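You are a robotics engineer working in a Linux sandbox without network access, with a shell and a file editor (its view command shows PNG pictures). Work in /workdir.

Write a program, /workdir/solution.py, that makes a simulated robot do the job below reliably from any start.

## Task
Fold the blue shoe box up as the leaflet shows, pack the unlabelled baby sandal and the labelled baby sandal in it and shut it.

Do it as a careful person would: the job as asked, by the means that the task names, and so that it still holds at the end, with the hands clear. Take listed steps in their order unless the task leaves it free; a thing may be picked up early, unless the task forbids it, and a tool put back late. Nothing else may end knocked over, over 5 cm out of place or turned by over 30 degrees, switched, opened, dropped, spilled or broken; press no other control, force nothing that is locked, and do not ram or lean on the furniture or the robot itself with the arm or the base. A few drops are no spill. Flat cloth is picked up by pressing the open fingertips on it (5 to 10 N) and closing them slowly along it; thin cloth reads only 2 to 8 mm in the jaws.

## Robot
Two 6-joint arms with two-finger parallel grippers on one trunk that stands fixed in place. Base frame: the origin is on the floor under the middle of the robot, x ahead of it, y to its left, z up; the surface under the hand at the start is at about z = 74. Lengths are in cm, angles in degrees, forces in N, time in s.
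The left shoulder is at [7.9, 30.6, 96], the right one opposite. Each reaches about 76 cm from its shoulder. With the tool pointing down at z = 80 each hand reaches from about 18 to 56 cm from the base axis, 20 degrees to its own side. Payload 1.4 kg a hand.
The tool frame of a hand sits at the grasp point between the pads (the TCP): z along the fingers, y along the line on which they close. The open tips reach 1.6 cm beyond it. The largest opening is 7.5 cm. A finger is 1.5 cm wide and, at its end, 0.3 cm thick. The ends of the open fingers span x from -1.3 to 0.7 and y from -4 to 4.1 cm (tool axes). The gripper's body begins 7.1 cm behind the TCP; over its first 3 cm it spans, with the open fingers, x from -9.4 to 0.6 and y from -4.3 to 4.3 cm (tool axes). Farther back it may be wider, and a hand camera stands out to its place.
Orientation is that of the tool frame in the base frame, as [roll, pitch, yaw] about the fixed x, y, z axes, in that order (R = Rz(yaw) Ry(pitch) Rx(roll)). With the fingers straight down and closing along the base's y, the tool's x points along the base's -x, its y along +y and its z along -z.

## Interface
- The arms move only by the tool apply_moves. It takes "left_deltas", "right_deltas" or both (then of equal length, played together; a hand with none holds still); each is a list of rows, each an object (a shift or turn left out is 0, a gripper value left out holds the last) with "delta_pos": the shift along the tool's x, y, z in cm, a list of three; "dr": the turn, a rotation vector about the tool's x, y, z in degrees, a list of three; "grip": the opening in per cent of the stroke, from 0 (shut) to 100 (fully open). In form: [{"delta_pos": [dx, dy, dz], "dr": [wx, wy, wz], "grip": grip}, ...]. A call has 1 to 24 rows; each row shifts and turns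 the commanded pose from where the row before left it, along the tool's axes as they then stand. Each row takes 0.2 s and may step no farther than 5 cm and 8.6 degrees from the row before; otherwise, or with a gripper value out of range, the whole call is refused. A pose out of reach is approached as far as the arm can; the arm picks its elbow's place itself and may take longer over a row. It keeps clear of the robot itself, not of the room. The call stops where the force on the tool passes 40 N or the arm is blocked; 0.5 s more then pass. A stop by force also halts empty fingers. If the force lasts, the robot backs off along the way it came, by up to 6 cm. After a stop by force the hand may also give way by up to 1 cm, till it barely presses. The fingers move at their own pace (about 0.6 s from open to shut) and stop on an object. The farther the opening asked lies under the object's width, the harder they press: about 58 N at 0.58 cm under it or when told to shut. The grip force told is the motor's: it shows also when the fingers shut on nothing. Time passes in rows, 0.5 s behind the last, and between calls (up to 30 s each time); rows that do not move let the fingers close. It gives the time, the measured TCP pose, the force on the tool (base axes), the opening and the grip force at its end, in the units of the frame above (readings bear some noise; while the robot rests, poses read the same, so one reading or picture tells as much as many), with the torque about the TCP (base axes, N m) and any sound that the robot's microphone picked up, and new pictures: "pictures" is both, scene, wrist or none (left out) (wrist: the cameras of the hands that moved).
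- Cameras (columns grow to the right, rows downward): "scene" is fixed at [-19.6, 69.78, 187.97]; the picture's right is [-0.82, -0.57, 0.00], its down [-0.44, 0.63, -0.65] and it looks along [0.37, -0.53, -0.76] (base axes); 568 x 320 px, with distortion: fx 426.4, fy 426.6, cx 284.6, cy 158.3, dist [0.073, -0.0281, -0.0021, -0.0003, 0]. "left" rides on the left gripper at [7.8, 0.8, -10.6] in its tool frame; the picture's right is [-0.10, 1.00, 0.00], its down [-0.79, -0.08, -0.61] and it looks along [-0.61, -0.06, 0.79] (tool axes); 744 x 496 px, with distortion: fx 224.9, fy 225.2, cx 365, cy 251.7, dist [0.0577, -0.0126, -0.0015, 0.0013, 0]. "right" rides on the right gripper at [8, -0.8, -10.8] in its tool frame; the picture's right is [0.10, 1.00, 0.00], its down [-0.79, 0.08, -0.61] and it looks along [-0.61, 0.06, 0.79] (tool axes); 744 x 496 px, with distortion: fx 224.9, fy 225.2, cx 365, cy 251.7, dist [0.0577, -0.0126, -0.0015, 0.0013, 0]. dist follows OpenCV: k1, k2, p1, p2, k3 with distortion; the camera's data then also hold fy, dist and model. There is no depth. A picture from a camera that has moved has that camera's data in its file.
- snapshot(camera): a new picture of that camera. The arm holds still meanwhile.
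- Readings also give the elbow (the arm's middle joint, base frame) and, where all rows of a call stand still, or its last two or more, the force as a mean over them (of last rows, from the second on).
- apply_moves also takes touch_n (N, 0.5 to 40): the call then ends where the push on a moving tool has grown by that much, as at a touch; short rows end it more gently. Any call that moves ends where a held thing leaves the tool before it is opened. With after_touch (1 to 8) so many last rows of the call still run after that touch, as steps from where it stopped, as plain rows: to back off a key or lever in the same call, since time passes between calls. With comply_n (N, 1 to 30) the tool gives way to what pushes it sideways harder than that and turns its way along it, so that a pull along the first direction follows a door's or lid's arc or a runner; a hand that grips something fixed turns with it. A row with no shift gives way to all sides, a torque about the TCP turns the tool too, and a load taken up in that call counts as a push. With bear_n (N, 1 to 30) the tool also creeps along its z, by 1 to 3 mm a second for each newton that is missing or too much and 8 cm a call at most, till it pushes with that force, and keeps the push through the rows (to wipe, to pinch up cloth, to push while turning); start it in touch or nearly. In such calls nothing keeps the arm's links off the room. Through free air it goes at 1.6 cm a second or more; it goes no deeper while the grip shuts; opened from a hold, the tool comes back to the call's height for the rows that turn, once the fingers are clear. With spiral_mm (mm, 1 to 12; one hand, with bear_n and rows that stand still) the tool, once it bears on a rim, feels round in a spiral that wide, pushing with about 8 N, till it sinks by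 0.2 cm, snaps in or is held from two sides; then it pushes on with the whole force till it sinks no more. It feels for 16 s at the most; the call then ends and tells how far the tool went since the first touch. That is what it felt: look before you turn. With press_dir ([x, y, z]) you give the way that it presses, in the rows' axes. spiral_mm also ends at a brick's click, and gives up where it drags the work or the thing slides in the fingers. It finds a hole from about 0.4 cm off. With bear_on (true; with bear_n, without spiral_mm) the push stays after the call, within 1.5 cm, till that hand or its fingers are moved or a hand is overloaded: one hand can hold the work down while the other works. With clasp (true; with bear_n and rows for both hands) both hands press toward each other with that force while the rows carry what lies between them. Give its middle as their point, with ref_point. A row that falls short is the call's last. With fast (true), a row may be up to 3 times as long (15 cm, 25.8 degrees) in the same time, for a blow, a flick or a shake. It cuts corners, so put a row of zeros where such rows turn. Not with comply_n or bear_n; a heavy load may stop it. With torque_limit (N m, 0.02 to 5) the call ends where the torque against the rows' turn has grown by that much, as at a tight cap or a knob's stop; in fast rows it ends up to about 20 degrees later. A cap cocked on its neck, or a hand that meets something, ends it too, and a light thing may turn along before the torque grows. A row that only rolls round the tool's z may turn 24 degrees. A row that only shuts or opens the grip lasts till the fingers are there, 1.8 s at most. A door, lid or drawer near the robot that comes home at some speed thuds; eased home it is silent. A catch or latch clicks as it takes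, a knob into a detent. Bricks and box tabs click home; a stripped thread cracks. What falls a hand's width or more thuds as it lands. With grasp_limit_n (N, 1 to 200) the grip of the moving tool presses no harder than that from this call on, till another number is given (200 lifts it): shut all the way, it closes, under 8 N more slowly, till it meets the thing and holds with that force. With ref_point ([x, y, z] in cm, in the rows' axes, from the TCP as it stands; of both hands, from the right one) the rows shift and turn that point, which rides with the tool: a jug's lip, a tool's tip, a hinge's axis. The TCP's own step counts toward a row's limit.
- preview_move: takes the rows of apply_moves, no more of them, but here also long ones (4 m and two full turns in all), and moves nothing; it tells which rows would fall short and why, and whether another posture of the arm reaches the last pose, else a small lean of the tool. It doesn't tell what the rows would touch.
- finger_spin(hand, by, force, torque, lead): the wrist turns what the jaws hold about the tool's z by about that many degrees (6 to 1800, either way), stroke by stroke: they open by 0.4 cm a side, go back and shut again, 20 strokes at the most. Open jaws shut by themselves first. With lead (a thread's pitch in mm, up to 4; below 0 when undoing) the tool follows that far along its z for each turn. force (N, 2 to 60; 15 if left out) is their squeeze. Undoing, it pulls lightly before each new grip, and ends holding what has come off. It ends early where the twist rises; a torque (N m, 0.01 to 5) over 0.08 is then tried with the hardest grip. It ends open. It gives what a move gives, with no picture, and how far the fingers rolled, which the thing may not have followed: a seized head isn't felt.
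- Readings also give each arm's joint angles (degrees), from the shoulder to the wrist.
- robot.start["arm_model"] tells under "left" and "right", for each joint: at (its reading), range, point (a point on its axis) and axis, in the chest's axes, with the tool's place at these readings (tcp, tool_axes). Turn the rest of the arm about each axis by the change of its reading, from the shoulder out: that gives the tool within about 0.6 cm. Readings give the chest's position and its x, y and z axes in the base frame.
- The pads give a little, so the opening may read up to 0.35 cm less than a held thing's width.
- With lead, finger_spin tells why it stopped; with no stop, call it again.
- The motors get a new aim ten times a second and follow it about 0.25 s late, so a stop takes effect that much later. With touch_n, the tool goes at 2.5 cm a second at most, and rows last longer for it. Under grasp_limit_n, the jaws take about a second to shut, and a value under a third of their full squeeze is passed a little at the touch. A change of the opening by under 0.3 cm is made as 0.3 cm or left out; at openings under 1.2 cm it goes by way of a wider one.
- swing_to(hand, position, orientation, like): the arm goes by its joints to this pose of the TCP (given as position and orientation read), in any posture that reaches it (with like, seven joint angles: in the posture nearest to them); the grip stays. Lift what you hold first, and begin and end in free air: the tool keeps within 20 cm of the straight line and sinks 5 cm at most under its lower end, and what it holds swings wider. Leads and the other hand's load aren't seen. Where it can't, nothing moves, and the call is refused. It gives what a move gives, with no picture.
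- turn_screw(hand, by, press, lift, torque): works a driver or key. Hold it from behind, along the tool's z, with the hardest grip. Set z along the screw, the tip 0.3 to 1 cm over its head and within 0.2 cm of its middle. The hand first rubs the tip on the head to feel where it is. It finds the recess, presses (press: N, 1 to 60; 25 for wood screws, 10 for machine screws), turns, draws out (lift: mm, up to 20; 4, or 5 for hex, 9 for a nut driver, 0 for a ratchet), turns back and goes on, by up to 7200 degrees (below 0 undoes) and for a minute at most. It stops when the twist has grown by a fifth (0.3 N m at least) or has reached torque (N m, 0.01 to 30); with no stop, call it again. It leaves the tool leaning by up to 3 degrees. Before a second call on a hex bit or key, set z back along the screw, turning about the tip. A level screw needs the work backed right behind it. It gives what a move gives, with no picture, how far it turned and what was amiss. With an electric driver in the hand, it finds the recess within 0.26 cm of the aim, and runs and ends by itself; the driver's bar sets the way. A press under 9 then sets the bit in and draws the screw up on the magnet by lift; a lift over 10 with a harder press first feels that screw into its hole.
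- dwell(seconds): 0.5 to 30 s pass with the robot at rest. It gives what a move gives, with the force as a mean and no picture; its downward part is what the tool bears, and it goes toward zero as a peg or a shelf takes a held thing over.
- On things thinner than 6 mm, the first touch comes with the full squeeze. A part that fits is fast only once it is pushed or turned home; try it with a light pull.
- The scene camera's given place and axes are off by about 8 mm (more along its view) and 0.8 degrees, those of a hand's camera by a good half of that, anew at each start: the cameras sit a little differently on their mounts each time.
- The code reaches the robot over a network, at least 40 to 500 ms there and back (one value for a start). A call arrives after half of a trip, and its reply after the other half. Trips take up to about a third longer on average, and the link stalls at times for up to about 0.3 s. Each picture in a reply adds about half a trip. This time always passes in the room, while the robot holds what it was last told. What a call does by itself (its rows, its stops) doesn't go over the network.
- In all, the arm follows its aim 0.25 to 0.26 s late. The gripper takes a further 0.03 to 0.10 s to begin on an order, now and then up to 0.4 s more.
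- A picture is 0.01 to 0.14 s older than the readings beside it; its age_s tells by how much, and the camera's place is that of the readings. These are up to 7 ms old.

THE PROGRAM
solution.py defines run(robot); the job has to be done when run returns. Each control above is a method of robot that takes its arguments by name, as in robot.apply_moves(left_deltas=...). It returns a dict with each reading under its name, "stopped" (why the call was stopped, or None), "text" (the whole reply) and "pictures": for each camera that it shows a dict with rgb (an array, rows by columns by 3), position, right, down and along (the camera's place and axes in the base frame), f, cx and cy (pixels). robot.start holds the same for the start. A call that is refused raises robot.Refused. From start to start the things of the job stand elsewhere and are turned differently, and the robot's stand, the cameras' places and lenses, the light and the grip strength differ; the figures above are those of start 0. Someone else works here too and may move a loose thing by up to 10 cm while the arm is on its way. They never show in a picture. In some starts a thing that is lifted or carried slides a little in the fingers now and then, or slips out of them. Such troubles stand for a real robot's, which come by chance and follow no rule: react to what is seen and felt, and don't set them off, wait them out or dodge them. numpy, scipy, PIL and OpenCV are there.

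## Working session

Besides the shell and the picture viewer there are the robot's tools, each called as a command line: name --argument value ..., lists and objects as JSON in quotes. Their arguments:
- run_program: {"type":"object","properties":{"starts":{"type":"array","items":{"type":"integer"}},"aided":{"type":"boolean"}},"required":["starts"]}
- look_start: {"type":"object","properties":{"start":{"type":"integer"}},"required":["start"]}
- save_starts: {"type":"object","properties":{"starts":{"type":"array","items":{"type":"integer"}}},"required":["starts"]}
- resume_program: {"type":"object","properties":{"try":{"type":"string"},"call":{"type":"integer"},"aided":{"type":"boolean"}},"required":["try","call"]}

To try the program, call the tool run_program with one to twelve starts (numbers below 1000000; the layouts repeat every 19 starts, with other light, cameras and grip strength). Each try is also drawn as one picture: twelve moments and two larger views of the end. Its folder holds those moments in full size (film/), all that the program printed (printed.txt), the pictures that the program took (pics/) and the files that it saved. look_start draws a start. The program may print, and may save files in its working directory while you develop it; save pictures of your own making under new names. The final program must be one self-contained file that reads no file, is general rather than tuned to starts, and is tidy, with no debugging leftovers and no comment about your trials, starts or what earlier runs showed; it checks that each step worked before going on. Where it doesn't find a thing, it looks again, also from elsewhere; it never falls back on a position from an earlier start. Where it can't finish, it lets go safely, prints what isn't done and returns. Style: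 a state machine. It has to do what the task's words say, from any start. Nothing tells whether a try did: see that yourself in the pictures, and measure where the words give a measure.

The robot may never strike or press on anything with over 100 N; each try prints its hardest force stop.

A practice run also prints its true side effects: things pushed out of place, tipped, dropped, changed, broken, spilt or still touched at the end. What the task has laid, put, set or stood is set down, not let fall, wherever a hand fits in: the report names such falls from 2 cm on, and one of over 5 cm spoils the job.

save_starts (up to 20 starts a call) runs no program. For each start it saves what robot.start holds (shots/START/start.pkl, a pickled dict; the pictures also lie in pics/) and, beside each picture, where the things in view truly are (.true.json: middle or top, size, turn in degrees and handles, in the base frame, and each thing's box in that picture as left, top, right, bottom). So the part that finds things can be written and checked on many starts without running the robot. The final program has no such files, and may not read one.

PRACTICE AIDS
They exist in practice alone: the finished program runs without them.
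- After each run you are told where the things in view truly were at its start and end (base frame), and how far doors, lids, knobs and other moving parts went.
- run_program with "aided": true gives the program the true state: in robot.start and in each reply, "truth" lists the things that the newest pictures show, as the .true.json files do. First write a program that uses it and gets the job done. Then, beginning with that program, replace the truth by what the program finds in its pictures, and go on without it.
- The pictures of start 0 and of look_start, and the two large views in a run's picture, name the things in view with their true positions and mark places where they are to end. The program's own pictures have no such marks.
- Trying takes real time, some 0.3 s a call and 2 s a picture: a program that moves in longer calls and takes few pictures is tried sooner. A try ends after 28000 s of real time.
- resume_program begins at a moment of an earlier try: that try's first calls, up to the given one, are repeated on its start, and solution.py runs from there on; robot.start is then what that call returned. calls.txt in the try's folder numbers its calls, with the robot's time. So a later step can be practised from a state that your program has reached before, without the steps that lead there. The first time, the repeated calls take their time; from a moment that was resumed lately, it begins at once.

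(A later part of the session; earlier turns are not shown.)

run_program --starts '[199,220,238,252,278]'

```text
start 199: the program ran to its end; ended at 990 s after 374 calls; force stops 0; side effects: none; picture: runs/102_start199/film.png
truly, at the start (base frame, cm): blue shoe box middle [36.5, -21.4, 74.1], turned -8.0 degrees; unlabelled baby sandal middle [51.8, 28.2, 76.6], turned -34.0 degrees; blue shoe box inside top [36.5, -21.2, 74.2], turned -8.0 degrees; labelled baby sandal middle [42.1, -57.1, 76.6], turned 109.0 degrees; folded child t-shirt middle [35.1, 55.8, 79.1], turned -90.0 degrees; folded child t-shirt middle [35.3, 56.5, 77.1], turned -89.0 degrees; folded child t-shirt middle [34.1, 55.9, 75.0], turned -91.0 degrees; blue shoe box lid flap middle [41.5, 14.1, 74.1], turned to 0.0 degrees (shut 90.0, open 0.0); blue shoe box inner wall middle [33.8, -40.8, 74.1], turned to -0.0 degrees (shut 90.0, open 0.0); blue shoe box wall top middle [34.3, -37.2, 74.1], turned to -0.0 degrees (shut 90.0, open 0.0); blue shoe box left front ear middle [23.1, -31.3, 74.1], turned to -0.0 degrees (shut 90.0, open 0.0); blue shoe box front wall middle [34.8, -33.6, 74.1], turned to -0.0 degrees (shut 90.0, open 0.0); blue shoe box left lid wing middle [29.2, 4.7, 74.1], turned to -0.0 degrees (shut 90.0, open 0.0); blue shoe box lid middle [39.9, 2.8, 74.1], turned to -0.0 degrees (shut 90.0, open 0.0); blue shoe box right front ear middle [46.7, -34.6, 74.1], turned to -0.0 degrees (shut 90.0, open 0.0)
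truly, at the end (base frame, cm): folded child t-shirt middle [35.1, 55.8, 79.1], turned -90.0 degrees; folded child t-shirt middle [34.1, 55.9, 75.0], turned -91.0 degrees; blue shoe box wall top middle [35.5, -17.6, 80.8], turned to 86.2 degrees (shut 90.0, open 0.0); blue shoe box front wall middle [35.4, -17.8, 77.5], turned to 89.6 degrees (shut 90.0, open 0.0); blue shoe box inner wall middle [35.7, -17.3, 77.5], turned to 93.2 degrees (shut 90.0, open 0.0); blue shoe box lid middle [39.8, -9.3, 80.5], turned to 92.7 degrees (shut 90.0, open 0.0); blue shoe box right lid wing middle [47.0, -13.4, 77.9], turned to 88.5 degrees (shut 90.0, open 0.0); blue shoe box right side middle [47.2, -13.7, 77.5], turned to 89.5 degrees (shut 90.0, open 0.0); blue shoe box left lid wing middle [32.3, -5.8, 77.9], turned to 88.5 degrees (shut 90.0, open 0.0); blue shoe box left side middle [31.9, -5.8, 77.5], turned to 89.5 degrees (shut 90.0, open 0.0); blue shoe box back wall middle [43.7, -1.7, 77.5], turned to 89.0 degrees (shut 90.0, open 0.0)
truly, parts that move: blue shoe box lid flap turns from 90 (shut) to 0 (open) degrees: 0 at the start, -5 to 117.3 on the way, 87.3 at the end; blue shoe box inner wall turns from 90 (shut) to 0 (open) degrees: -0 at the start, -0 to 122.9 on the way, 93.2 at the end; blue shoe box wall top turns from 90 (shut) to 0 (open) degrees: -0 at the start, -0 to 89.8 on the way, 86.2 at the end; blue shoe box left front ear turns from 90 (shut) to 0 (open) degrees: -0 at the start, -16.7 to 145.4 on the way, 89.6 at the end; blue shoe box front wall turns from 90 (shut) to 0 (open) degrees: -0 at the start, -1.1 to 91.3 on the way, 89.6 at the end; blue shoe box left lid wing turns from 90 (shut) to 0 (open) degrees: -0 at the start, -0.1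 to 145.7 on the way, 88.5 at the end; blue shoe box lid turns from 90 (shut) to 0 (open) degrees: -0 at the start, -2 to 92.7 on the way, 92.7 at the end; blue shoe box right front ear turns from 90 (shut) to 0 (open) degrees: -0 at the start, -27.7 to 141.5 on the way, 89.6 at the end
The sandals are packed and the box is shut.

start 220: the program ran to its end; ended at 990 s after 402 calls; force stops 2, the hardest at 43 N; side effects: none; picture: runs/102_start220/film.png
truly, at the start (base frame, cm): blue shoe box middle [44.5, -17.8, 74.1], turned 14.0 degrees; unlabelled baby sandal middle [51.3, 25.2, 76.6], turned 98.0 degrees; blue shoe box inside top [44.5, -17.6, 74.2], turned 14.0 degrees; labelled baby sandal middle [43.7, -53.9, 76.6], turned 16.0 degrees; folded child t-shirt middle [40.1, 50.8, 79.1], turned -90.0 degrees; blue shoe box left side middle [32.9, -20.6, 74.1], turned to -0.0 degrees (shut 90.0, open 0.0); blue shoe box left front ear middle [35.7, -32.0, 74.1], turned to -0.0 degrees (shut 90.0, open 0.0); folded child t-shirt middle [40.3, 51.5, 77.1], turned -89.0 degrees; folded child t-shirt middle [39.1, 50.9, 75.0], turned -91.0 degrees; blue shoe box left back ear middle [30.1, -9.2, 74.1], turned to 0.0 degrees (shut 90.0, open 0.0); blue shoe box front wall middle [47.5, -29.8, 74.1], turned to -0.0 degrees (shut 90.0, open 0.0); blue shoe box wall top middle [48.3, -33.3, 74.1], turned to -0.0 degrees (shut 90.0, open 0.0); blue shoe box inner wall middle [49.2, -36.8, 74.1], turned to -0.0 degrees (shut 90.0, open 0.0); blue shoe box lid flap middle [36.0, 17.1, 74.1], turned to 0.0 degrees (shut 90.0, open 0.0); blue shoe box back wall middle [41.6, -5.7, 74.1], turned to -0.0 degrees (shut 90.0, open 0.0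); blue shoe box right side middle [56.1, -14.9, 74.1], turned to -0.0 degrees (shut 90.0, open 0.0)
truly, at the end (base frame, cm): blue shoe box middle [39.4, -11.3, 74.1], turned 1.0 degrees; blue shoe box inside top [39.4, -11.2, 74.2], turned 1.0 degrees; labelled baby sandal middle [43.7, -53.9, 76.6], turned 16.0 degrees; folded child t-shirt middle [40.1, 50.8, 79.1], turned -90.0 degrees; blue shoe box inner wall middle [39.7, -24.1, 81.8], turned to 57.3 degrees (shut 90.0, open 0.0); blue shoe box wall top middle [39.7, -25.6, 78.7], turned to 21.6 degrees (shut 90.0, open 0.0); folded child t-shirt middle [40.3, 51.5, 77.1], turned -89.0 degrees; blue shoe box left front ear middle [32.3, -21.0, 78.3], turned to 74.7 degrees (shut 90.0, open 0.0); blue shoe box front wall middle [39.7, -22.9, 76.3], turned to 40.8 degrees (shut 90.0, open 0.0); blue shoe box lid flap middle [38.8, 24.5, 74.1], turned to 0.1 degrees (shut 90.0, open 0.0); blue shoe box right front ear middle [45.9, -20.5, 77.9], turned to 80.1 degrees (shut 90.0, open 0.0); blue shoe box left side middle [29.5, -11.5, 77.2], turned to 66.3 degrees (shut 90.0, open 0.0); blue shoe box left lid wing middle [28.2, 13.2, 74.2], turned to 0.9 degrees (shut 90.0, open 0.0); blue shoe box lid middle [39.0, 13.0, 74.2], turned to -1.0 degrees (shut 90.0, open 0.0); blue shoe box right side middle [48.6, -11.2, 77.4], turned to 80.9 degrees (shut 90.0, open 0.0); blue shoe box right lid wing middle [49.9, 13.6, 74.2], turned to 0.9 degrees (shut 90.0, open 0.0)
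truly, parts that move: blue shoe box left side turns from 90 (shut) to 0 (open) degrees: -0 at the start, -0 to 138.1 on the way, 66.3 at the end; blue shoe box left front ear turns from 90 (shut) to 0 (open) degrees: -0 at the start, -4.2 to 146.4 on the way, 74.7 at the end; blue shoe box left back ear turns from 90 (shut) to 0 (open) degrees: 0 at the start, -4.1 to 147 on the way, 85.8 at the end; blue shoe box front wall turns from 90 (shut) to 0 (open) degrees: -0 at the start, -2.4 to 94.1 on the way, 40.8 at the end; blue shoe box wall top turns from 90 (shut) to 0 (open) degrees: -0 at the start, -0.3 to 52.3 on the way, 21.6 at the end; blue shoe box inner wall turns from 90 (shut) to 0 (open) degrees: -0 at the start, -0 to 117.6 on the way, 57.3 at the end; blue shoe box lid flap turns from 90 (shut) to 0 (open) degrees: 0 at the start, 0 to 0.8 on the way, 0.1 at the end; blue shoe box back wall turns from 90 (shut) to 0 (open) degrees: -0 at the start, -1 to 15.1 on the way, 0.8 at the end
folding and locking the front wall: the jaws missed the front wall
folding and locking the front wall: the jaws missed the front wall
folding and locking the front wall: the box is not where it was
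folding and locking the front wall: the box is not where it was
folding and locking the front wall: the box is not where it was
folding and locking the front wall: the box is not where it was
folding and locking the front wall: the box is not where it was
Not done: folding and locking the front wall, folding the back wall up, folding the wings of the lid, folding the flap of the lid, packing the sandals, shutting the lid

start 238: the program ran to its end; ended at 866 s after 375 calls; force stops 0; side effects: none; picture: runs/102_start238/film.png
truly, at the start (base frame, cm): blue shoe box middle [46.6, -10.0, 74.1], turned 32.0 degrees; unlabelled baby sandal middle [62.8, 34.7, 76.6], turned 61.0 degrees; blue shoe box inside top [46.5, -9.8, 74.2], turned 32.0 degrees; labelled baby sandal middle [39.8, -48.7, 76.6], turned 89.0 degrees; blue shoe box left lid wing middle [24.3, 5.3, 74.1], turned to -0.0 degrees (shut 90.0, open 0.0); blue shoe box lid middle [33.7, 10.7, 74.1], turned to -0.0 degrees (shut 90.0, open 0.0); blue shoe box left back ear middle [30.3, -6.4, 74.1], turned to 0.0 degrees (shut 90.0, open 0.0); blue shoe box back wall middle [40.0, 0.5, 74.1], turned to -0.0 degrees (shut 90.0, open 0.0); blue shoe box lid flap middle [27.6, 20.4, 74.1], turned to 0.0 degrees (shut 90.0, open 0.0); blue shoe box right lid wing middle [42.6, 16.8, 74.1], turned to 0.0 degrees (shut 90.0, open 0.0); tape dispenser middle [3.0, -73.0, 99.6], turned -160.0 degrees; blue shoe box left side middle [36.5, -16.3, 74.1], turned to -0.0 degrees (shut 90.0, open 0.0); blue shoe box right back ear middle [50.5, 6.3, 74.1], turned to 0.0 degrees (shut 90.0, open 0.0); blue shoe box right side middle [56.7, -3.6, 74.1], turned to -0.0 degrees (shut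 90.0, open 0.0); blue shoe box left front ear middle [42.7, -26.2, 74.1], turned to -0.0 degrees (shut 90.0, open 0.0); blue shoe box front wall middle [53.2, -20.5, 74.1], turned to -0.0 degrees (shut 90.0, open 0.0)
truly, at the end (base frame, cm): blue shoe box wall top middle [35.5, -16.2, 80.8], turned to 87.3 degrees (shut 90.0, open 0.0); blue shoe box front wall middle [35.4, -16.4, 77.5], turned to 89.6 degrees (shut 90.0, open 0.0); blue shoe box inner wall middle [35.7, -15.9, 77.5], turned to 92.1 degrees (shut 90.0, open 0.0); blue shoe box lid middle [39.8, -7.8, 80.5], turned to 93.2 degrees (shut 90.0, open 0.0); blue shoe box right side middle [47.2, -12.3, 77.5], turned to 89.5 degrees (shut 90.0, open 0.0); blue shoe box left lid wing middle [32.2, -4.4, 77.9], turned to 88.5 degrees (shut 90.0, open 0.0); blue shoe box left side middle [31.8, -4.4, 77.5], turned to 89.5 degrees (shut 90.0, open 0.0); tape dispenser middle [3.0, -73.0, 99.6], turned -160.0 degrees; blue shoe box back wall middle [43.7, -0.2, 77.5], turned to 88.7 degrees (shut 90.0, open 0.0)
truly, parts that move: blue shoe box left lid wing turns from 90 (shut) to 0 (open) degrees: -0 at the start, -0 to 145.3 on the way, 88.5 at the end; blue shoe box lid turns from 90 (shut) to 0 (open) degrees: -0 at the start, -1.9 to 93.2 on the way, 93.2 at the end; blue shoe box left back ear turns from 90 (shut) to 0 (open) degrees: 0 at the start, -12.3 to 147.5 on the way, 90.4 at the end; blue shoe box back wall turns from 90 (shut) to 0 (open) degrees: -0 at the start, -0.2 to 90.4 on the way, 88.7 at the end; blue shoe box lid flap turns from 90 (shut) to 0 (open) degrees: 0 at the start, -4.7 to 116.6 on the way, 86.9 at the end; blue shoe box right lid wing turns from 90 (shut) to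 0 (open) degrees: 0 at the start, -0.1 to 146.7 on the way, 88.5 at the end; blue shoe box left side turns from 90 (shut) to 0 (open) degrees: -0 at the start, -0 to 142.3 on the way, 89.5 at the end; blue shoe box right back ear turns from 90 (shut) to 0 (open) degrees: 0 at the start, -19.5 to 146.2 on the way, 90.4 at the end
The sandals are packed and the box is shut.

start 252: the program ran to its end; ended at 1012 s after 419 calls; force stops 0; side effects: none; picture: runs/102_start252/film.png
truly, at the start (base frame, cm): blue shoe box middle [47.9, -10.7, 74.1], turned 9.0 degrees; unlabelled baby sandal middle [31.6, 31.7, 76.6], turned 125.0 degrees; blue shoe box inside top [47.9, -10.5, 74.2], turned 9.0 degrees; labelled baby sandal middle [57.0, -44.5, 76.6], turned -97.0 degrees; folded child t-shirt middle [40.1, 60.8, 79.1], turned -90.0 degrees; blue shoe box left side middle [36.1, -12.6, 74.1], turned to -0.0 degrees (shut 90.0, open 0.0); blue shoe box left front ear middle [38.0, -24.2, 74.1], turned to -0.0 degrees (shut 90.0, open 0.0); folded child t-shirt middle [40.3, 61.5, 77.1], turned -89.0 degrees; folded child t-shirt middle [39.1, 60.9, 75.0], turned -91.0 degrees; blue shoe box front wall middle [49.9, -22.9, 74.1], turned to -0.0 degrees (shut 90.0, open 0.0); blue shoe box wall top middle [50.5, -26.5, 74.1], turned to -0.0 degrees (shut 90.0, open 0.0); blue shoe box left back ear middle [34.2, -1.1, 74.1], turned to 0.0 degrees (shut 90.0, open 0.0); blue shoe box inner wall middle [51.1, -30.0, 74.1], turned to -0.0 degrees (shut 90.0, open 0.0); blue shoe box lid flap middle [42.1, 24.7, 74.1], turned to 0.0 degrees (shut 90.0, open 0.0); blue shoe box back wall middle [45.9, 1.5, 74.1], turned to -0.0 degrees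 (shut 90.0, open 0.0); blue shoe box right front ear middle [61.6, -20.3, 74.1], turned to -0.0 degrees (shut 90.0, open 0.0)
truly, at the end (base frame, cm): blue shoe box wall top middle [35.1, -17.9, 80.8], turned to 84.7 degrees (shut 90.0, open 0.0); folded child t-shirt middle [40.1, 60.8, 79.1], turned -90.0 degrees; blue shoe box front wall middle [35.0, -18.2, 77.5], turned to 89.6 degrees (shut 90.0, open 0.0); blue shoe box inner wall middle [35.2, -17.6, 77.5], turned to 94.7 degrees (shut 90.0, open 0.0); blue shoe box lid flap middle [35.4, -17.3, 77.6], turned to 87.4 degrees (shut 90.0, open 0.0); folded child t-shirt middle [40.3, 61.5, 77.1], turned -89.0 degrees; folded child t-shirt middle [39.1, 60.9, 75.0], turned -91.0 degrees; blue shoe box lid middle [38.8, -9.3, 80.6], turned to 92.6 degrees (shut 90.0, open 0.0); blue shoe box right side middle [46.5, -13.3, 77.5], turned to 89.4 degrees (shut 90.0, open 0.0); blue shoe box left lid wing middle [31.1, -6.3, 78.0], turned to 88.5 degrees (shut 90.0, open 0.0); blue shoe box left side middle [30.7, -6.4, 77.5], turned to 89.4 degrees (shut 90.0, open 0.0); blue shoe box back wall middle [42.2, -1.4, 77.5], turned to 88.4 degrees (shut 90.0, open 0.0)
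truly, parts that move: blue shoe box left side turns from 90 (shut) to 0 (open) degrees: -0 at the start, -0 to 143.5 on the way, 89.4 at the end; blue shoe box left front ear turns from 90 (shut) to 0 (open) degrees: -0 at the start, -14.7 to 146.3 on the way, 89.6 at the end; blue shoe box front wall turns from 90 (shut) to 0 (open) degrees: -0 at the start, -0.7 to 91.2 on the way, 89.6 at the end; blue shoe box wall top turns from 90 (shut) to 0 (open) degrees: -0 at the start, -0 to 89.2 on the way, 84.7 at the end; blue shoe box left back ear turns from 90 (shut) to 0 (open) degrees: 0 at the start, -14.6 to 146.3 on the way, 89.9 at the end; blue shoe box inner wall turns from 90 (shut) to 0 (open) degrees: -0 at the start, -0 to 120 on the way, 94.7 at the end; blue shoe box lid flap turns from 90 (shut) to 0 (open) degrees: 0 at the start, -5 to 116.4 on the way, 87.4 at the end; blue shoe box back wall turns from 90 (shut) to 0 (open) degrees: -0 at the start, -0.1 to 90.4 on the way, 88.4 at the end
folding the wings of the lid: the left hand cannot reach its goal
The sandals are packed and the box is shut.

start 278: the program ran to its end; ended at 1291 s after 487 calls; force stops 0; side effects: none; picture: runs/102_start278/film.png
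truly, at the start (base frame, cm): blue shoe box middle [44.3, -12.2, 74.1], turned -9.0 degrees; unlabelled baby sandal middle [46.5, 33.6, 76.6], turned -70.0 degrees; blue shoe box inside top [44.4, -12.0, 74.2], turned -9.0 degrees; labelled baby sandal middle [64.2, -45.3, 76.6], turned -14.0 degrees; folded child t-shirt middle [45.1, 60.8, 79.1], turned -90.0 degrees; folded child t-shirt middle [45.3, 61.5, 77.1], turned -89.0 degrees; folded child t-shirt middle [44.1, 60.9, 75.0], turned -91.0 degrees; tape dispenser middle [3.0, -73.0, 99.6], turned -160.0 degrees; blue shoe box lid flap middle [49.7, 23.3, 74.1], turned to 0.0 degrees (shut 90.0, open 0.0); blue shoe box inner wall middle [41.4, -31.6, 74.1], turned to -0.0 degrees (shut 90.0, open 0.0); blue shoe box left front ear middle [30.8, -22.0, 74.1], turned to -0.0 degrees (shut 90.0, open 0.0); blue shoe box wall top middle [42.0, -28.0, 74.1], turned to -0.0 degrees (shut 90.0, open 0.0); blue shoe box left lid wing middle [37.3, 13.9, 74.1], turned to -0.0 degrees (shut 90.0, open 0.0); blue shoe box front wall middle [42.5, -24.5, 74.1], turned to -0.0 degrees (shut 90.0, open 0.0); marker pen middle [-15.0, -65.0, 96.9], turned -70.0 degrees; blue shoe box lid middle [48.0, 11.9, 74.1], turned to -0.0 degrees (shut 90.0, open 0.0)
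truly, at the end (base frame, cm): blue shoe box middle [42.9, -16.3, 74.1], turned 23.0 degrees; unlabelled baby sandal middle [38.6, 33.9, 76.6], turned -89.0 degrees; blue shoe box inside top [42.9, -16.2, 74.2], turned 23.0 degrees; labelled baby sandal middle [64.2, -45.3, 76.6], turned -14.0 degrees; blue shoe box left front ear middle [41.1, -26.6, 77.5], turned to 89.6 degrees (shut 90.0, open 0.0); blue shoe box wall top middle [46.4, -24.4, 80.8], turned to 76.9 degrees (shut 90.0, open 0.0); blue shoe box left side middle [34.9, -19.7, 77.5], turned to 88.9 degrees (shut 90.0, open 0.0); blue shoe box front wall middle [46.5, -24.6, 77.5], turned to 89.7 degrees (shut 90.0, open 0.0); blue shoe box inner wall middle [46.2, -24.1, 77.6], turned to 102.3 degrees (shut 90.0, open 0.0); blue shoe box lid flap middle [29.9, 14.3, 85.5], turned to -0.9 degrees (shut 90.0, open 0.0); folded child t-shirt middle [45.1, 60.8, 79.1], turned -90.0 degrees; folded child t-shirt middle [45.3, 61.5, 77.1], turned -89.0 degrees; blue shoe box right front ear middle [51.6, -22.1, 77.5], turned to 89.6 degrees (shut 90.0, open 0.0); folded child t-shirt middle [44.1, 60.9, 75.0], turned -91.0 degrees; blue shoe box left back ear middle [34.1, -10.3, 77.5], turned to 86.5 degrees (shut 90.0, open 0.0); blue shoe box right lid wing middle [42.0, 7.3, 83.3], turned to 86.7 degrees (shut 90.0, open 0.0)
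truly, parts that move: blue shoe box lid flap turns from 90 (shut) to 0 (open) degrees: 0 at the start, -4.9 to 2 on the way, -0.9 at the end; blue shoe box inner wall turns from 90 (shut) to 0 (open) degrees: -0 at the start, -0.1 to 123.9 on the way, 102.3 at the end; blue shoe box left front ear turns from 90 (shut) to 0 (open) degrees: -0 at the start, -13.1 to 146 on the way, 89.6 at the end; blue shoe box wall top turns from 90 (shut) to 0 (open) degrees: -0 at the start, -0 to 88.2 on the way, 76.9 at the end; blue shoe box left lid wing turns from 90 (shut) to 0 (open) degrees: -0 at the start, -0 to 145.7 on the way, 86.5 at the end; blue shoe box front wall turns from 90 (shut) to 0 (open) degrees: -0 at the start, -0.1 to 91.4 on the way, 89.7 at the end; blue shoe box lid turns from 90 (shut) to 0 (open) degrees: -0 at the start, -7.2 to 10.2 on the way, -2.6 at the end; blue shoe box right front ear turns from 90 (shut) to 0 (open) degrees: -0 at the start, -23.6 to 146.9 on the way, 89.6 at the end
folding the far side up: the far side lies flat again
folding the wings of the lid: the jaws missed the far wing
folding the wings of the lid: the left hand cannot reach its goal
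folding the wings of the lid: the jaws missed the far wing
folding the wings of the lid: the jaws missed the far wing
folding the wings of the lid: the jaws missed the far wing
folding the wings of the lid: the jaws missed the far wing
folding the wings of the lid: the jaws missed the far wing
Not done: folding the wings of the lid, folding the flap of the lid, packing the sandals, shutting the lid
```

```bash
cd /workdir && ls runs | tail -12 && cat runs/102_start278/printed.txt && cat runs/102_start220/printed.txt && cat s/h_job.py
```

```text
096_start159
096_start179
097_start100
098_start100
099_start100
100_start100
101_start100
102_start199
102_start220
102_start238
102_start252
102_start278
folding the far side up: the far side lies flat again
folding the wings of the lid: the jaws missed the far wing
folding the wings of the lid: the left hand cannot reach its goal
folding the wings of the lid: the jaws missed the far wing
folding the wings of the lid: the jaws missed the far wing
folding the wings of the lid: the jaws missed the far wing
folding the wings of the lid: the jaws missed the far wing
folding the wings of the lid: the jaws missed the far wing
Not done: folding the wings of the lid, folding the flap of the lid, packing the sandals, shutting the lid
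folding and locking the front wall: the jaws missed the front wall
folding and locking the front wall: the jaws missed the front wall
folding and locking the front wall: the box is not where it was
folding and locking the front wall: the box is not where it was
folding and locking the front wall: the box is not where it was
folding and locking the front wall: the box is not where it was
folding and locking the front wall: the box is not where it was
Not done: folding and locking the front wall, folding the back wall up, folding the wings of the lid, folding the flap of the lid, packing the sandals, shutting the lid


# ---------------------------------------------------------------- handling the sandals

SLOTS = (4.3, -3.0)  # where the sandals lie across the box, along its y
PAIR = 150  # two sandals cover more than this area, one less
SOLE = 4.15  # jaws that shut farther have only the soft upper of a sandal
GRIP_HEIGHT, SHIFT, CARRY = 1.8, 5, 11.3  # fingertip heights: to take, to lay aside, to pack


def card_rims(place, names=HINGES):
    """The outlines of panels of the flat blank at this place, on the table."""
    rims = np.vstack([PANELS[name].rim[::2] for name in names])
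    return (rims @ rot_z(place[2]).T)[:, :2] + place[:2]


def gap(a, b):
    return np.linalg.norm(a[:, None, :2] - b[:, :2], axis=2).min()


def above(hand, sandal, height, tilt=0):
    """A stop over a sandal, with the heading along it that needs the least roll of the wrist."""
    ahead = outward(hand, sandal.p)
    return upright(hand, sandal.p + UP * height, ahead + wrap(sandal.heading - ahead, 180), tilt)


class Handling(Folding):
    """Finds, lifts and sets down the sandals."""

    def scout(self, hand):
        """Views of this hand's side of the table, and the sandals that they show there."""
        views, found = [], []
        for x, y in ((40, 42), (54, 40), (38, 54), (24, 48), (24, 22)):
            p = vec(x, y * SIDE[hand], self.level(21))
            self.arms.travel(hand, *upright(hand, p, 0, 8), height=self.level(14), grip=7.5, rest=2)
            views.append(self.view(hand))
            found += [sandal for sandal in see_sandals(views[-1], self.level(0))
                      if (sandal.p[1] - PACK_PLACE[1]) * SIDE[hand] > 0 and sandal.area < PAIR
                      and max(abs(self.box.local(sandal.p))) > 11]
            if found and len(views) > 1:
                break
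        return views, sorted(found, key=lambda sandal: abs(sandal.area - 82))

    def along_jaws(self, hand, view, width):
        """Where along the tool's x a sandal shows, in a strip that runs between the jaws."""
        spots = np.mgrid[-12:14:0.1, -width / 2:width / 2 + 0.1:0.3, 0.6:0.7].reshape(3, -1).T
        points = self.arms.at(hand, 0 * TIP) + spots @ self.arms.axes(hand).T
        return spots[view.at(view.lime, points[None])[0] > 0.9, 0]

    def offset_in_jaws(self, hand, view):
        """How far along the tool's x the middle of the sandal between the jaws lies."""
        along = self.along_jaws(hand, view, 2.4)
        offset = along.max(initial=0) - SANDAL_END
        self.note('offset %.1f far %.1f' % (offset, along.min(initial=0)), hand, sandals=True)
        require(abs(offset) < 3.5 and along.min() < -1, 'no sandal lies well between the jaws')
        return offset

    def lift(self, hand, sandal, height):
        """Looks at a sandal till it lies under the hand, takes it and raises it.

        Gives the tilt of the tool that keeps it level, and how low it hangs if taken aslant.
        """
        arms = self.arms
        for _ in range(4):
            arms.travel(hand, *above(hand, sandal, 12.5), height=self.level(12), grip=7.5, rest=2)
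            seen = see_sandals(self.view(hand), self.level(0))
            require(seen, 'a sandal is not where it was')
            before, sandal = sandal, min(seen, key=lambda s: np.linalg.norm(s.p - sandal.p))
            self.note('sandal %s %.0f a%.0f' % (sandal.p.round(1), sandal.heading, sandal.area), hand, sandals=True)
            if (np.linalg.norm(sandal.p - before.p) < 2
                    and abs(wrap(sandal.heading - before.heading, 180)) < 20):
                break
        p, R = above(hand, sandal, GRIP_HEIGHT)
        p = p + UP * max(4 * abs(R[2, 1]) - 1, 0)
        arms.travel(hand, *backed(hand, p, R, 8)[0])
        arms.follow(hand, backed(hand, p, R, 6, 4.5, 3, 1.5, 0.5, 0), rest=2)
        self.note('around', hand, sandals=True)
        require(arms.at(hand)[2] < p[2] + 1.8, 'the fingers landed on a sandal')
        self.offset_in_jaws(hand, self.view(hand))
        arms.jaws(hand, 0, grasp_limit_n=25)
        if 2 < arms.width[hand] < SOLE:
            self.note('regrip', hand, sandals=True)
            arms.jaws(hand, 7.5)
            arms.jaws(hand, 0)
        self.taken = hand, p, R
        arms.follow(hand, raised(hand, p, R, *sweep(1, height - GRIP_HEIGHT, 2.5)))
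        self.note('lifted', hand, sandals=True)
        require(arms.width[hand] > 2, 'the jaws missed a sandal')
        return min(np.degrees(np.arcsin(-R[2, 0])), 25), 6 * abs(R[2, 1])

    def set_down(self, hand, p, R, short=3.2):
        """Lowers the sandal till it rests and lets go, unless it stays too far short of p."""
        arms = self.arms
        stops = raised(hand, p, R, *sweep(max(arms.at(hand)[2] - p[2], 2), 2, 2), 1, 0.4, 0)
        arms.follow(hand, stops + [(p, R, -2 * UP)], rest=2)
        self.note('down', hand, sandals=True)
        if arms.at(hand)[2] > p[2] + short:
            arms.follow(hand, stops[::-1])
            raise Trouble('a sandal meets something on its way down')
        arms.jaws(hand, 7.5, grasp_limit_n=200)
        self.leave_sandal(hand, p, R)

    def leave_sandal(self, hand, p, R):
        """Draws the open jaws off; a sandal that rises with a finger is set down once more."""
        for _ in range(5):
            far_end = self.along_jaws(hand, self.view(hand), 6).min(initial=0)
            self.arms.follow(hand, backed(hand, p, R, 1, 3, 5, 7), rest=2)
            receded = self.along_jaws(hand, self.view(hand), 6).min(initial=9) - far_end
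            self.note('leave %.1f %.1f' % (far_end, receded), hand, sandals=True)
            if receded > 2.6:
                self.taken = None
                self.arms.follow(hand, backed(hand, p, R, 9, 11), rest=2)
                return
            self.arms.follow(hand, backed(hand, p, R, 5, 3, 1, 0), rest=2)
        raise Trouble('a sandal hangs on a finger')

    def in_the_way(self, hand, sandal, margin=0):
        """Whether a sandal lies where the blank slides, the hands fold or the lid will stand."""
        start = self.box.place
        path = np.vstack([card_rims(start + (WORK_PLACE - start) * part) for part in (0, 0.3, 0.7)])
        work = np.vstack([card_rims(WORK_PLACE), card_rims(WORK_PLACE - (0, 8, 0), FRONT_PANELS)])
        if gap(sandal.spine(), path) < 3 + margin or gap(sandal.spine(), work) < 6.5 + margin:
            return True
        p, R = above(hand, sandal, GRIP_HEIGHT)
        return gap(p - np.outer((0, 9, 18), R[:, 2]), card_rims(PACK_PLACE, ['lid'])) < 8.5 + margin

    def free_spot(self, hand, views):
        """A place for a sandal on bare table, out of the way and within easy reach."""
        footprint = np.mgrid[-8:9:2, -6:7:2, 0:1].reshape(3, -1).T
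        spots = [Sandal(vec(x, y * SIDE[hand], self.level(0)), heading, 0)
                 for x in range(36, 65, 2) for y in range(26, 60, 2) for heading in (0, 90)]
        spots.sort(key=lambda spot: np.linalg.norm(spot.p - shoulder(hand)) + spot.heading / 20)
        bare = [cv2.dilate((view.table | view.green).astype(np.uint8), np.ones((9, 9)))
                for view in views]
        for spot in spots:
            points = spot.p + footprint @ rot_z(spot.heading).T
            seen = np.max([view.at(mask, points[None]) for view, mask in zip(views, bare)], 0)
            if seen.mean() > 0.97 and not self.in_the_way(hand, spot, 1):
                return spot
        raise Trouble('there is no room to lay a sandal aside')

    def lay_aside(self, hand):
        """Moves the sandal on this side out of the way, if it is in it."""
        for _ in range(4):
            views, sandals = self.scout(hand)
            self.note('scouted %s' % [(s.p.round(1), round(s.heading)) for s in sandals], hand, sandals=True)
            if not sandals or not self.in_the_way(hand, sandals[0]):
                self.go_home(hand)
                return
            spot = self.free_spot(hand, views)
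            tilt, sag = self.lift(hand, sandals[0], SHIFT)
            self.arms.line(hand, *above(hand, spot, SHIFT + sag, tilt))
            self.set_down(hand, *above(hand, spot, GRIP_HEIGHT, tilt))
        raise Trouble('a sandal stays in the way')

    def contents(self):
        """The sandals that lie in the box; two that touch show as one of twice the area."""
        self.hover('right', 0, 0, 15, 90)
        inside = [sandal for sandal in see_sandals(self.look('right'), self.level(0))
                  if max(abs(self.box.local(sandal.p))) < 9 and sandal.area > 50]
        self.note('contents %s' % [(fmt(self.box.local(s.p)), round(s.heading - self.box.yaw), round(s.area)) for s in inside], 'right', sandals=True)
        return inside

    def lies_well(self, sandal):
        """Whether a sandal lies flat between the walls and, if alone, leaves room for the other."""
        x, y, _ = abs(self.box.local(sandal.p))
        aside = y > 1.6 and abs(wrap(sandal.heading - self.box.yaw, 180)) < 25
        return x < 3 and y < 6.8 and (aside or PAIR < sandal.area < 250)

    def stow(self, hand, sandal, slot):
        """Carries a sandal past the raised lid and sets it down in the box."""
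        arms, box = self.arms, self.box
        height = CARRY + min(self.failures[State.PACK], 3)
        tilt, sag = self.lift(hand, sandal, height)
        if hand == 'left':
            for x, y, heading in ((32, 34, -60), (29, 3, -80)):
                p = vec(x, y, self.level(height + sag + 1.2))
                arms.line(hand, *upright(hand, p, heading, tilt))
        arms.line(hand, *upright(hand, box.at(0, slot, height + sag), box.yaw, tilt), rest=2)
        require(arms.width[hand] > 2, 'a sandal slipped out of the jaws')
        offset = self.offset_in_jaws(hand, self.look(hand)) + TIP[2] * cos_sin(tilt)[1]
        require(self.box_near(PACK_PLACE, (5, 5, 15)), 'the box has moved away')
        p = box.at(offset, slot, GRIP_HEIGHT + CARD)
        self.set_down(hand, *upright(hand, p, box.yaw, tilt))
        self.go_home(hand)


# ---------------------------------------------------------------- the state machine

class State(Enum):
    """Each state is worked by the method of Job that bears its name."""
    SEARCH = 'finding the blank'
    CALIBRATE = 'calibrating the arms'
    LAY_OUT = 'laying the blank out'
    FAR_SIDE = 'folding the far side up'
    NEAR_SIDE = 'folding the near side up'
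    EARS = 'turning the ears in'
    FRONT = 'folding and locking the front wall'
    BACK = 'folding the back wall up'
    WINGS = 'folding the wings of the lid'
    FLAP = 'folding the flap of the lid'
    PACK = 'packing the sandals'
    SHUT = 'shutting the lid'
    DONE = 'done'


class Job(Handling):
    """The states; each checks its result and gives the state that follows."""

    def search(self):
        for hand in SIDE:
            self.arms.swing(hand, HOME[hand], DOWN)
        self.locate(range(-180, 180, 6))
        if abs(self.box.yaw) > 90:
            x, y, yaw = self.box.place
            self.arms.mirror()
            self.calibration = Calibration(self.arms)
            self.box.put((x, -y, wrap(180 - yaw)))
        return State.CALIBRATE

    def calibrate(self):
        self.survey()
        return State.LAY_OUT

    def lay_out(self):
        for hand in SIDE:
            self.lay_aside(hand)
        self.overview()
        self.go_home('right')
        self.place_blank((0.8, 1.3, 2.2))
        self.survey()
        return State.FAR_SIDE

    def loosen_far_side(self):
        """Holds the far side down and pries the rest of the blank up."""
        self.hold(FAR_HOLD)
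        self.look_at(NEAR_PRY)
        self.pry(NEAR_PRY, 30, (19, 33))
        self.release()

    def loosen_near_side(self):
        """Holds the near side down, clear of the table's edge, and lifts the far side."""
        standing = self.box.angles['far side']
        self.take(FAR_SIDE, {})
        self.drag(FAR_SIDE, INLAND_PLACE)
        self.hold(NEAR_HOLD)
        self.box.put(INLAND_PLACE)
        self.bend(FAR_SIDE, [{'near side': a, 'far side': standing - a * 0.66}
                             for a in sweep(0, 46, 4)], flat='near side')
        self.lift_hold()
        self.arms.line('left', self.box.at(-12, 24, 9), self.arms.axes('left'))
        self.go_home('left')
        self.drag(FAR_SIDE, WORK_PLACE)
        self.leave(FAR_SIDE)
        self.go_home('right')

    def fold_side(self, name, loosen):
        hold, stroke = RAISING[name]
        self.place_blank()
        if self.box.angles[name] < 5:
            loosen()
            self.box.angles[name] = 10
            self.save('ajar_' + name.split()[0])
        self.hold(hold)
        for attempt in range(4):
            self.look_at(stroke, scan(name, range(0, 121, 15)))
            angle = self.box.angles[name]
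            if angle > 80:
                self.box.angles.update({ear: -8 for ear in PANELS if PANELS[ear].parent == name})
                self.release()
                return
            require(angle >= 5 or not attempt, 'the %s lies flat again' % name)
            self.crease(stroke, max(angle, 9))
        raise Trouble('the %s does not stay up' % name)

    def far_side(self):
        self.fold_side('far side', self.loosen_far_side)
        return State.NEAR_SIDE

    def near_side(self):
        self.fold_side('near side', self.loosen_near_side)
        return State.EARS

    def ears(self):
        self.place_blank()
        self.hold(EAR_HOLD, 14)
        for _ in range(3):
            for pinch in EARS:
                name, side = pinch.panel, PANELS[pinch.panel].parent
                if self.box.angles[name] < 68:
                    turns = sweep(max(self.box.angles[name], 15), 147, 6)
                    leans = np.interp(turns, (15, 50), (88 + pinch.way % 90, 88))
                    self.swing_by(pinch, [{name: a, side: b} for a, b in zip(turns, leans)],
                                  back=abs(turns - 90).argmin())
            self.overview(*(scan(pinch.panel, (-10, 15, 40, 65, 85, 105)) for pinch in EARS))
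            if all(self.box.angles[pinch.panel] >= 68 for pinch in EARS):
                self.release()
                return State.FRONT
        raise Trouble('an ear does not stay in')

    def loosen_front(self):
        """Tips the blank forward by an ear, so that the table creases the front wall."""
        self.swing_by(EARS[0], [{'base': a, 'front wall': a} for a in sweep(0, 38, 4)], back=0)
        self.box.angles['front wall'] = 12

    def front(self):
        arms, box = self.arms, self.box
        self.look_at_front()
        self.place_blank()
        if box.angles['front wall'] < 20 and self.look_at_front(-20) < 1.2:
            self.loosen_front()
            require(self.look_at_front(-20) > 0.9, 'the front wall lies flat again')
            self.save('ajar_front')
        self.go_home('right')
        self.hold(FRONT_HOLD)
        if box.angles['front wall'] < 80:
            self.look_at_front(-20)
            arms.clicks = 0
            self.roll_front()
            self.save('rolled')
            for force in (24, 21, 18, 24, 27):
                if arms.clicks < 2:
                    with suppress(Stopped):
                        self.lock_front(force)
            self.withdraw('right')
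            self.look_at_front()
            require(arms.clicks >= 2 or box.angles['front wall'] >= 80, 'the tabs do not go home')
        box.angles.update({name: 90 for name in HINGES if 'front' in name or 'side' in name
                           or name in ('wall top', 'inner wall')})
        self.release()
        return State.BACK

    def back(self):
        """Tips the tray so that the flap can be taken, and swings the back wall up by it."""
        arms, box = self.arms, self.box
        self.turn_tray(39.5, -12.5, -6, 20)
        poses = []
        for a in sweep(24, 90, 6):
            p, R = self.grasp(FLAP, {'base': 0, 'back wall': a, 'lid': a / 12, 'flap': -a / 12})
            poses.append((p + UP * TAUT * (a - 24) / 66, R))
        arms.travel('left', *backed('left', *poses[0], 8)[0], height=self.level(14), grip=7.5)
        arms.follow('left', backed('left', *poses[0], 6, 4, 2, 0, -1), rest=1)
        self.turn_tray(39.5, -12.5, -6)
        self.pinch(FLAP, poses[0])
        arms.follow('left', poses)
        box.angles.update({'back wall': 25, 'lid': 3})
        arms.wait(10)
        self.note('back up', 'left')
        arms.follow('left', poses[1:][::-1])
        self.withdraw('left')
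        self.look_at_lid(scan('back wall', range(2, 60, 6)))
        require(box.angles['back wall'] > 15, 'the back wall lies flat again')
        return State.WINGS

    def wings(self):
        for _ in range(3):
            self.go_behind_lid()
            slope = sum(self.box.angles[name] for name in SWAYING)
            self.turn_tray(41.5, -17, 22, np.clip(49 - slope, 0, 25))
            for pinch in WINGS:
                if self.box.angles[pinch.panel] < 78:
                    turns = sweep(max(self.box.angles[pinch.panel], 0), 147, 6)
                    self.swing_by(pinch, [{pinch.panel: a} for a in turns],
                                  back=abs(turns - 87).argmin(), clear=10)
                    self.go_behind_lid()
            self.turn_tray(39.5, -12.5, -20)
            self.look_at_lid(*(scan(pinch.panel, range(0, 106, 15)) for pinch in WINGS))
            if all(self.box.angles[pinch.panel] >= 78 for pinch in WINGS):
                return State.FLAP
        raise Trouble('a wing does not stay up')

    def flap(self):
        self.turn_tray(39.5, -12.5, -20)
        back, lid, start = (self.box.angles[name] for name in (*SWAYING, 'flap'))
        start, top = max(start, 0), min(54 - lid, 50)
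        states = [{'flap': start, 'back wall': a} for a in sweep(back, top, 6)]
        states += [{'flap': a, 'back wall': top - a / 7} for a in sweep(start, 120, 6)]
        self.go_behind_lid()
        self.swing_by(FLAP, states, back=-9, seconds=3)
        self.box.angles['back wall'] = back
        self.look_at_lid(scan('flap', range(0, 106, 15)))
        require(self.box.angles['flap'] > 50, 'the flap does not stay folded')
        self.go_home('left')
        self.place_tray()
        return State.PACK

    def pack(self):
        hands, box = sorted(SIDE, key=self.arms.real), self.box
        for _ in range(6):
            inside = self.contents()
            if not self.box_near(PACK_PLACE, (3, 3, 9)):
                self.place_tray()
                continue
            astray = [sandal for sandal in inside if not self.lies_well(sandal)]
            across = sum(box.local(sandal.p)[1] for sandal in inside if self.lies_well(sandal))
            slot = SLOTS[int(across > 0)]
            if astray:
                self.stow('right', astray[0], slot)
                continue
            if sum(sandal.area for sandal in inside) > PAIR:
                return State.SHUT
            self.go_home('right')
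            for hand in hands[::-1] if inside else hands:
                sandals = self.scout(hand)[1]
                if sandals:
                    self.stow(hand, sandals[0], slot)
                    break
                self.go_home(hand)
            else:
                raise Trouble('a sandal is nowhere to be seen')
        raise Trouble('the sandals do not lie in the box')

    def shut(self):
        if not self.is_shut():
            self.lower_lid()
            if self.tuck_flap():
                self.press_lid(4)
            self.go_home('right')
        self.box.angles.update(LID_STATES[0])
        self.hover('left', -14, -2, 18, 0, 10)
        self.look('left', LID_STATES)
        self.go_home('left')
        require(self.is_shut(), 'the lid does not stay shut')
        return State.DONE

    def let_go(self):
        """Sets down what is carried and takes the hands clear, the one that holds the box last."""
        holder = 'left' if self.held else 'right'
        failures = Trouble, self.arms.robot.Refused
        if self.taken and self.arms.width[self.taken[0]] > 2:
            hand, p, R = self.taken
            with suppress(*failures):
                self.arms.travel(hand, *backed(hand, p, R, 9)[0], height=self.clearance())
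                self.set_down(hand, p, R, short=np.inf)
        for hand in (OTHER[holder], holder):
            with suppress(*failures):
                if hand == 'right' and self.tray is not None:
                    self.turn_tray(*self.tray[:3])
            with suppress(*failures):
                if hand == 'left' and self.held:
                    self.lift_hold()
                else:
                    self.withdraw(hand)
            with suppress(*failures):
                self.go_home(hand)
            with suppress(*failures):
                self.arms.swing(hand, HOME[hand], DOWN)
        self.held = self.tray = self.taken = None
        self.box.angles['base'] = 0

    def work(self, state):
        """Goes from state to state; one that fails is begun anew after a fresh look."""
        lost = False
        while state is not State.DONE:
            try:
                self.save(state, lost)
                if lost and state is not State.SEARCH:
                    self.locate(self.box.yaw + np.arange(-42, 43, 6))
                state, lost = getattr(self, state.name.lower())(), False
            except (Trouble, self.arms.robot.Refused) as trouble:
                print('%s: %s' % (state.value, trouble))
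                self.note('TROUBLE %s: %s' % (state.name, trouble))
                self.let_go()
                self.failures[state] += 1
                lost = True
                if self.failures[state] > 6:
                    left = list(State)[list(State).index(state):-1]
                    print('Not done: ' + ', '.join(step.value for step in left))
                    return
        print('The sandals are packed and the box is shut.')


def run(robot):
    Job(robot).work(State.SEARCH)
```

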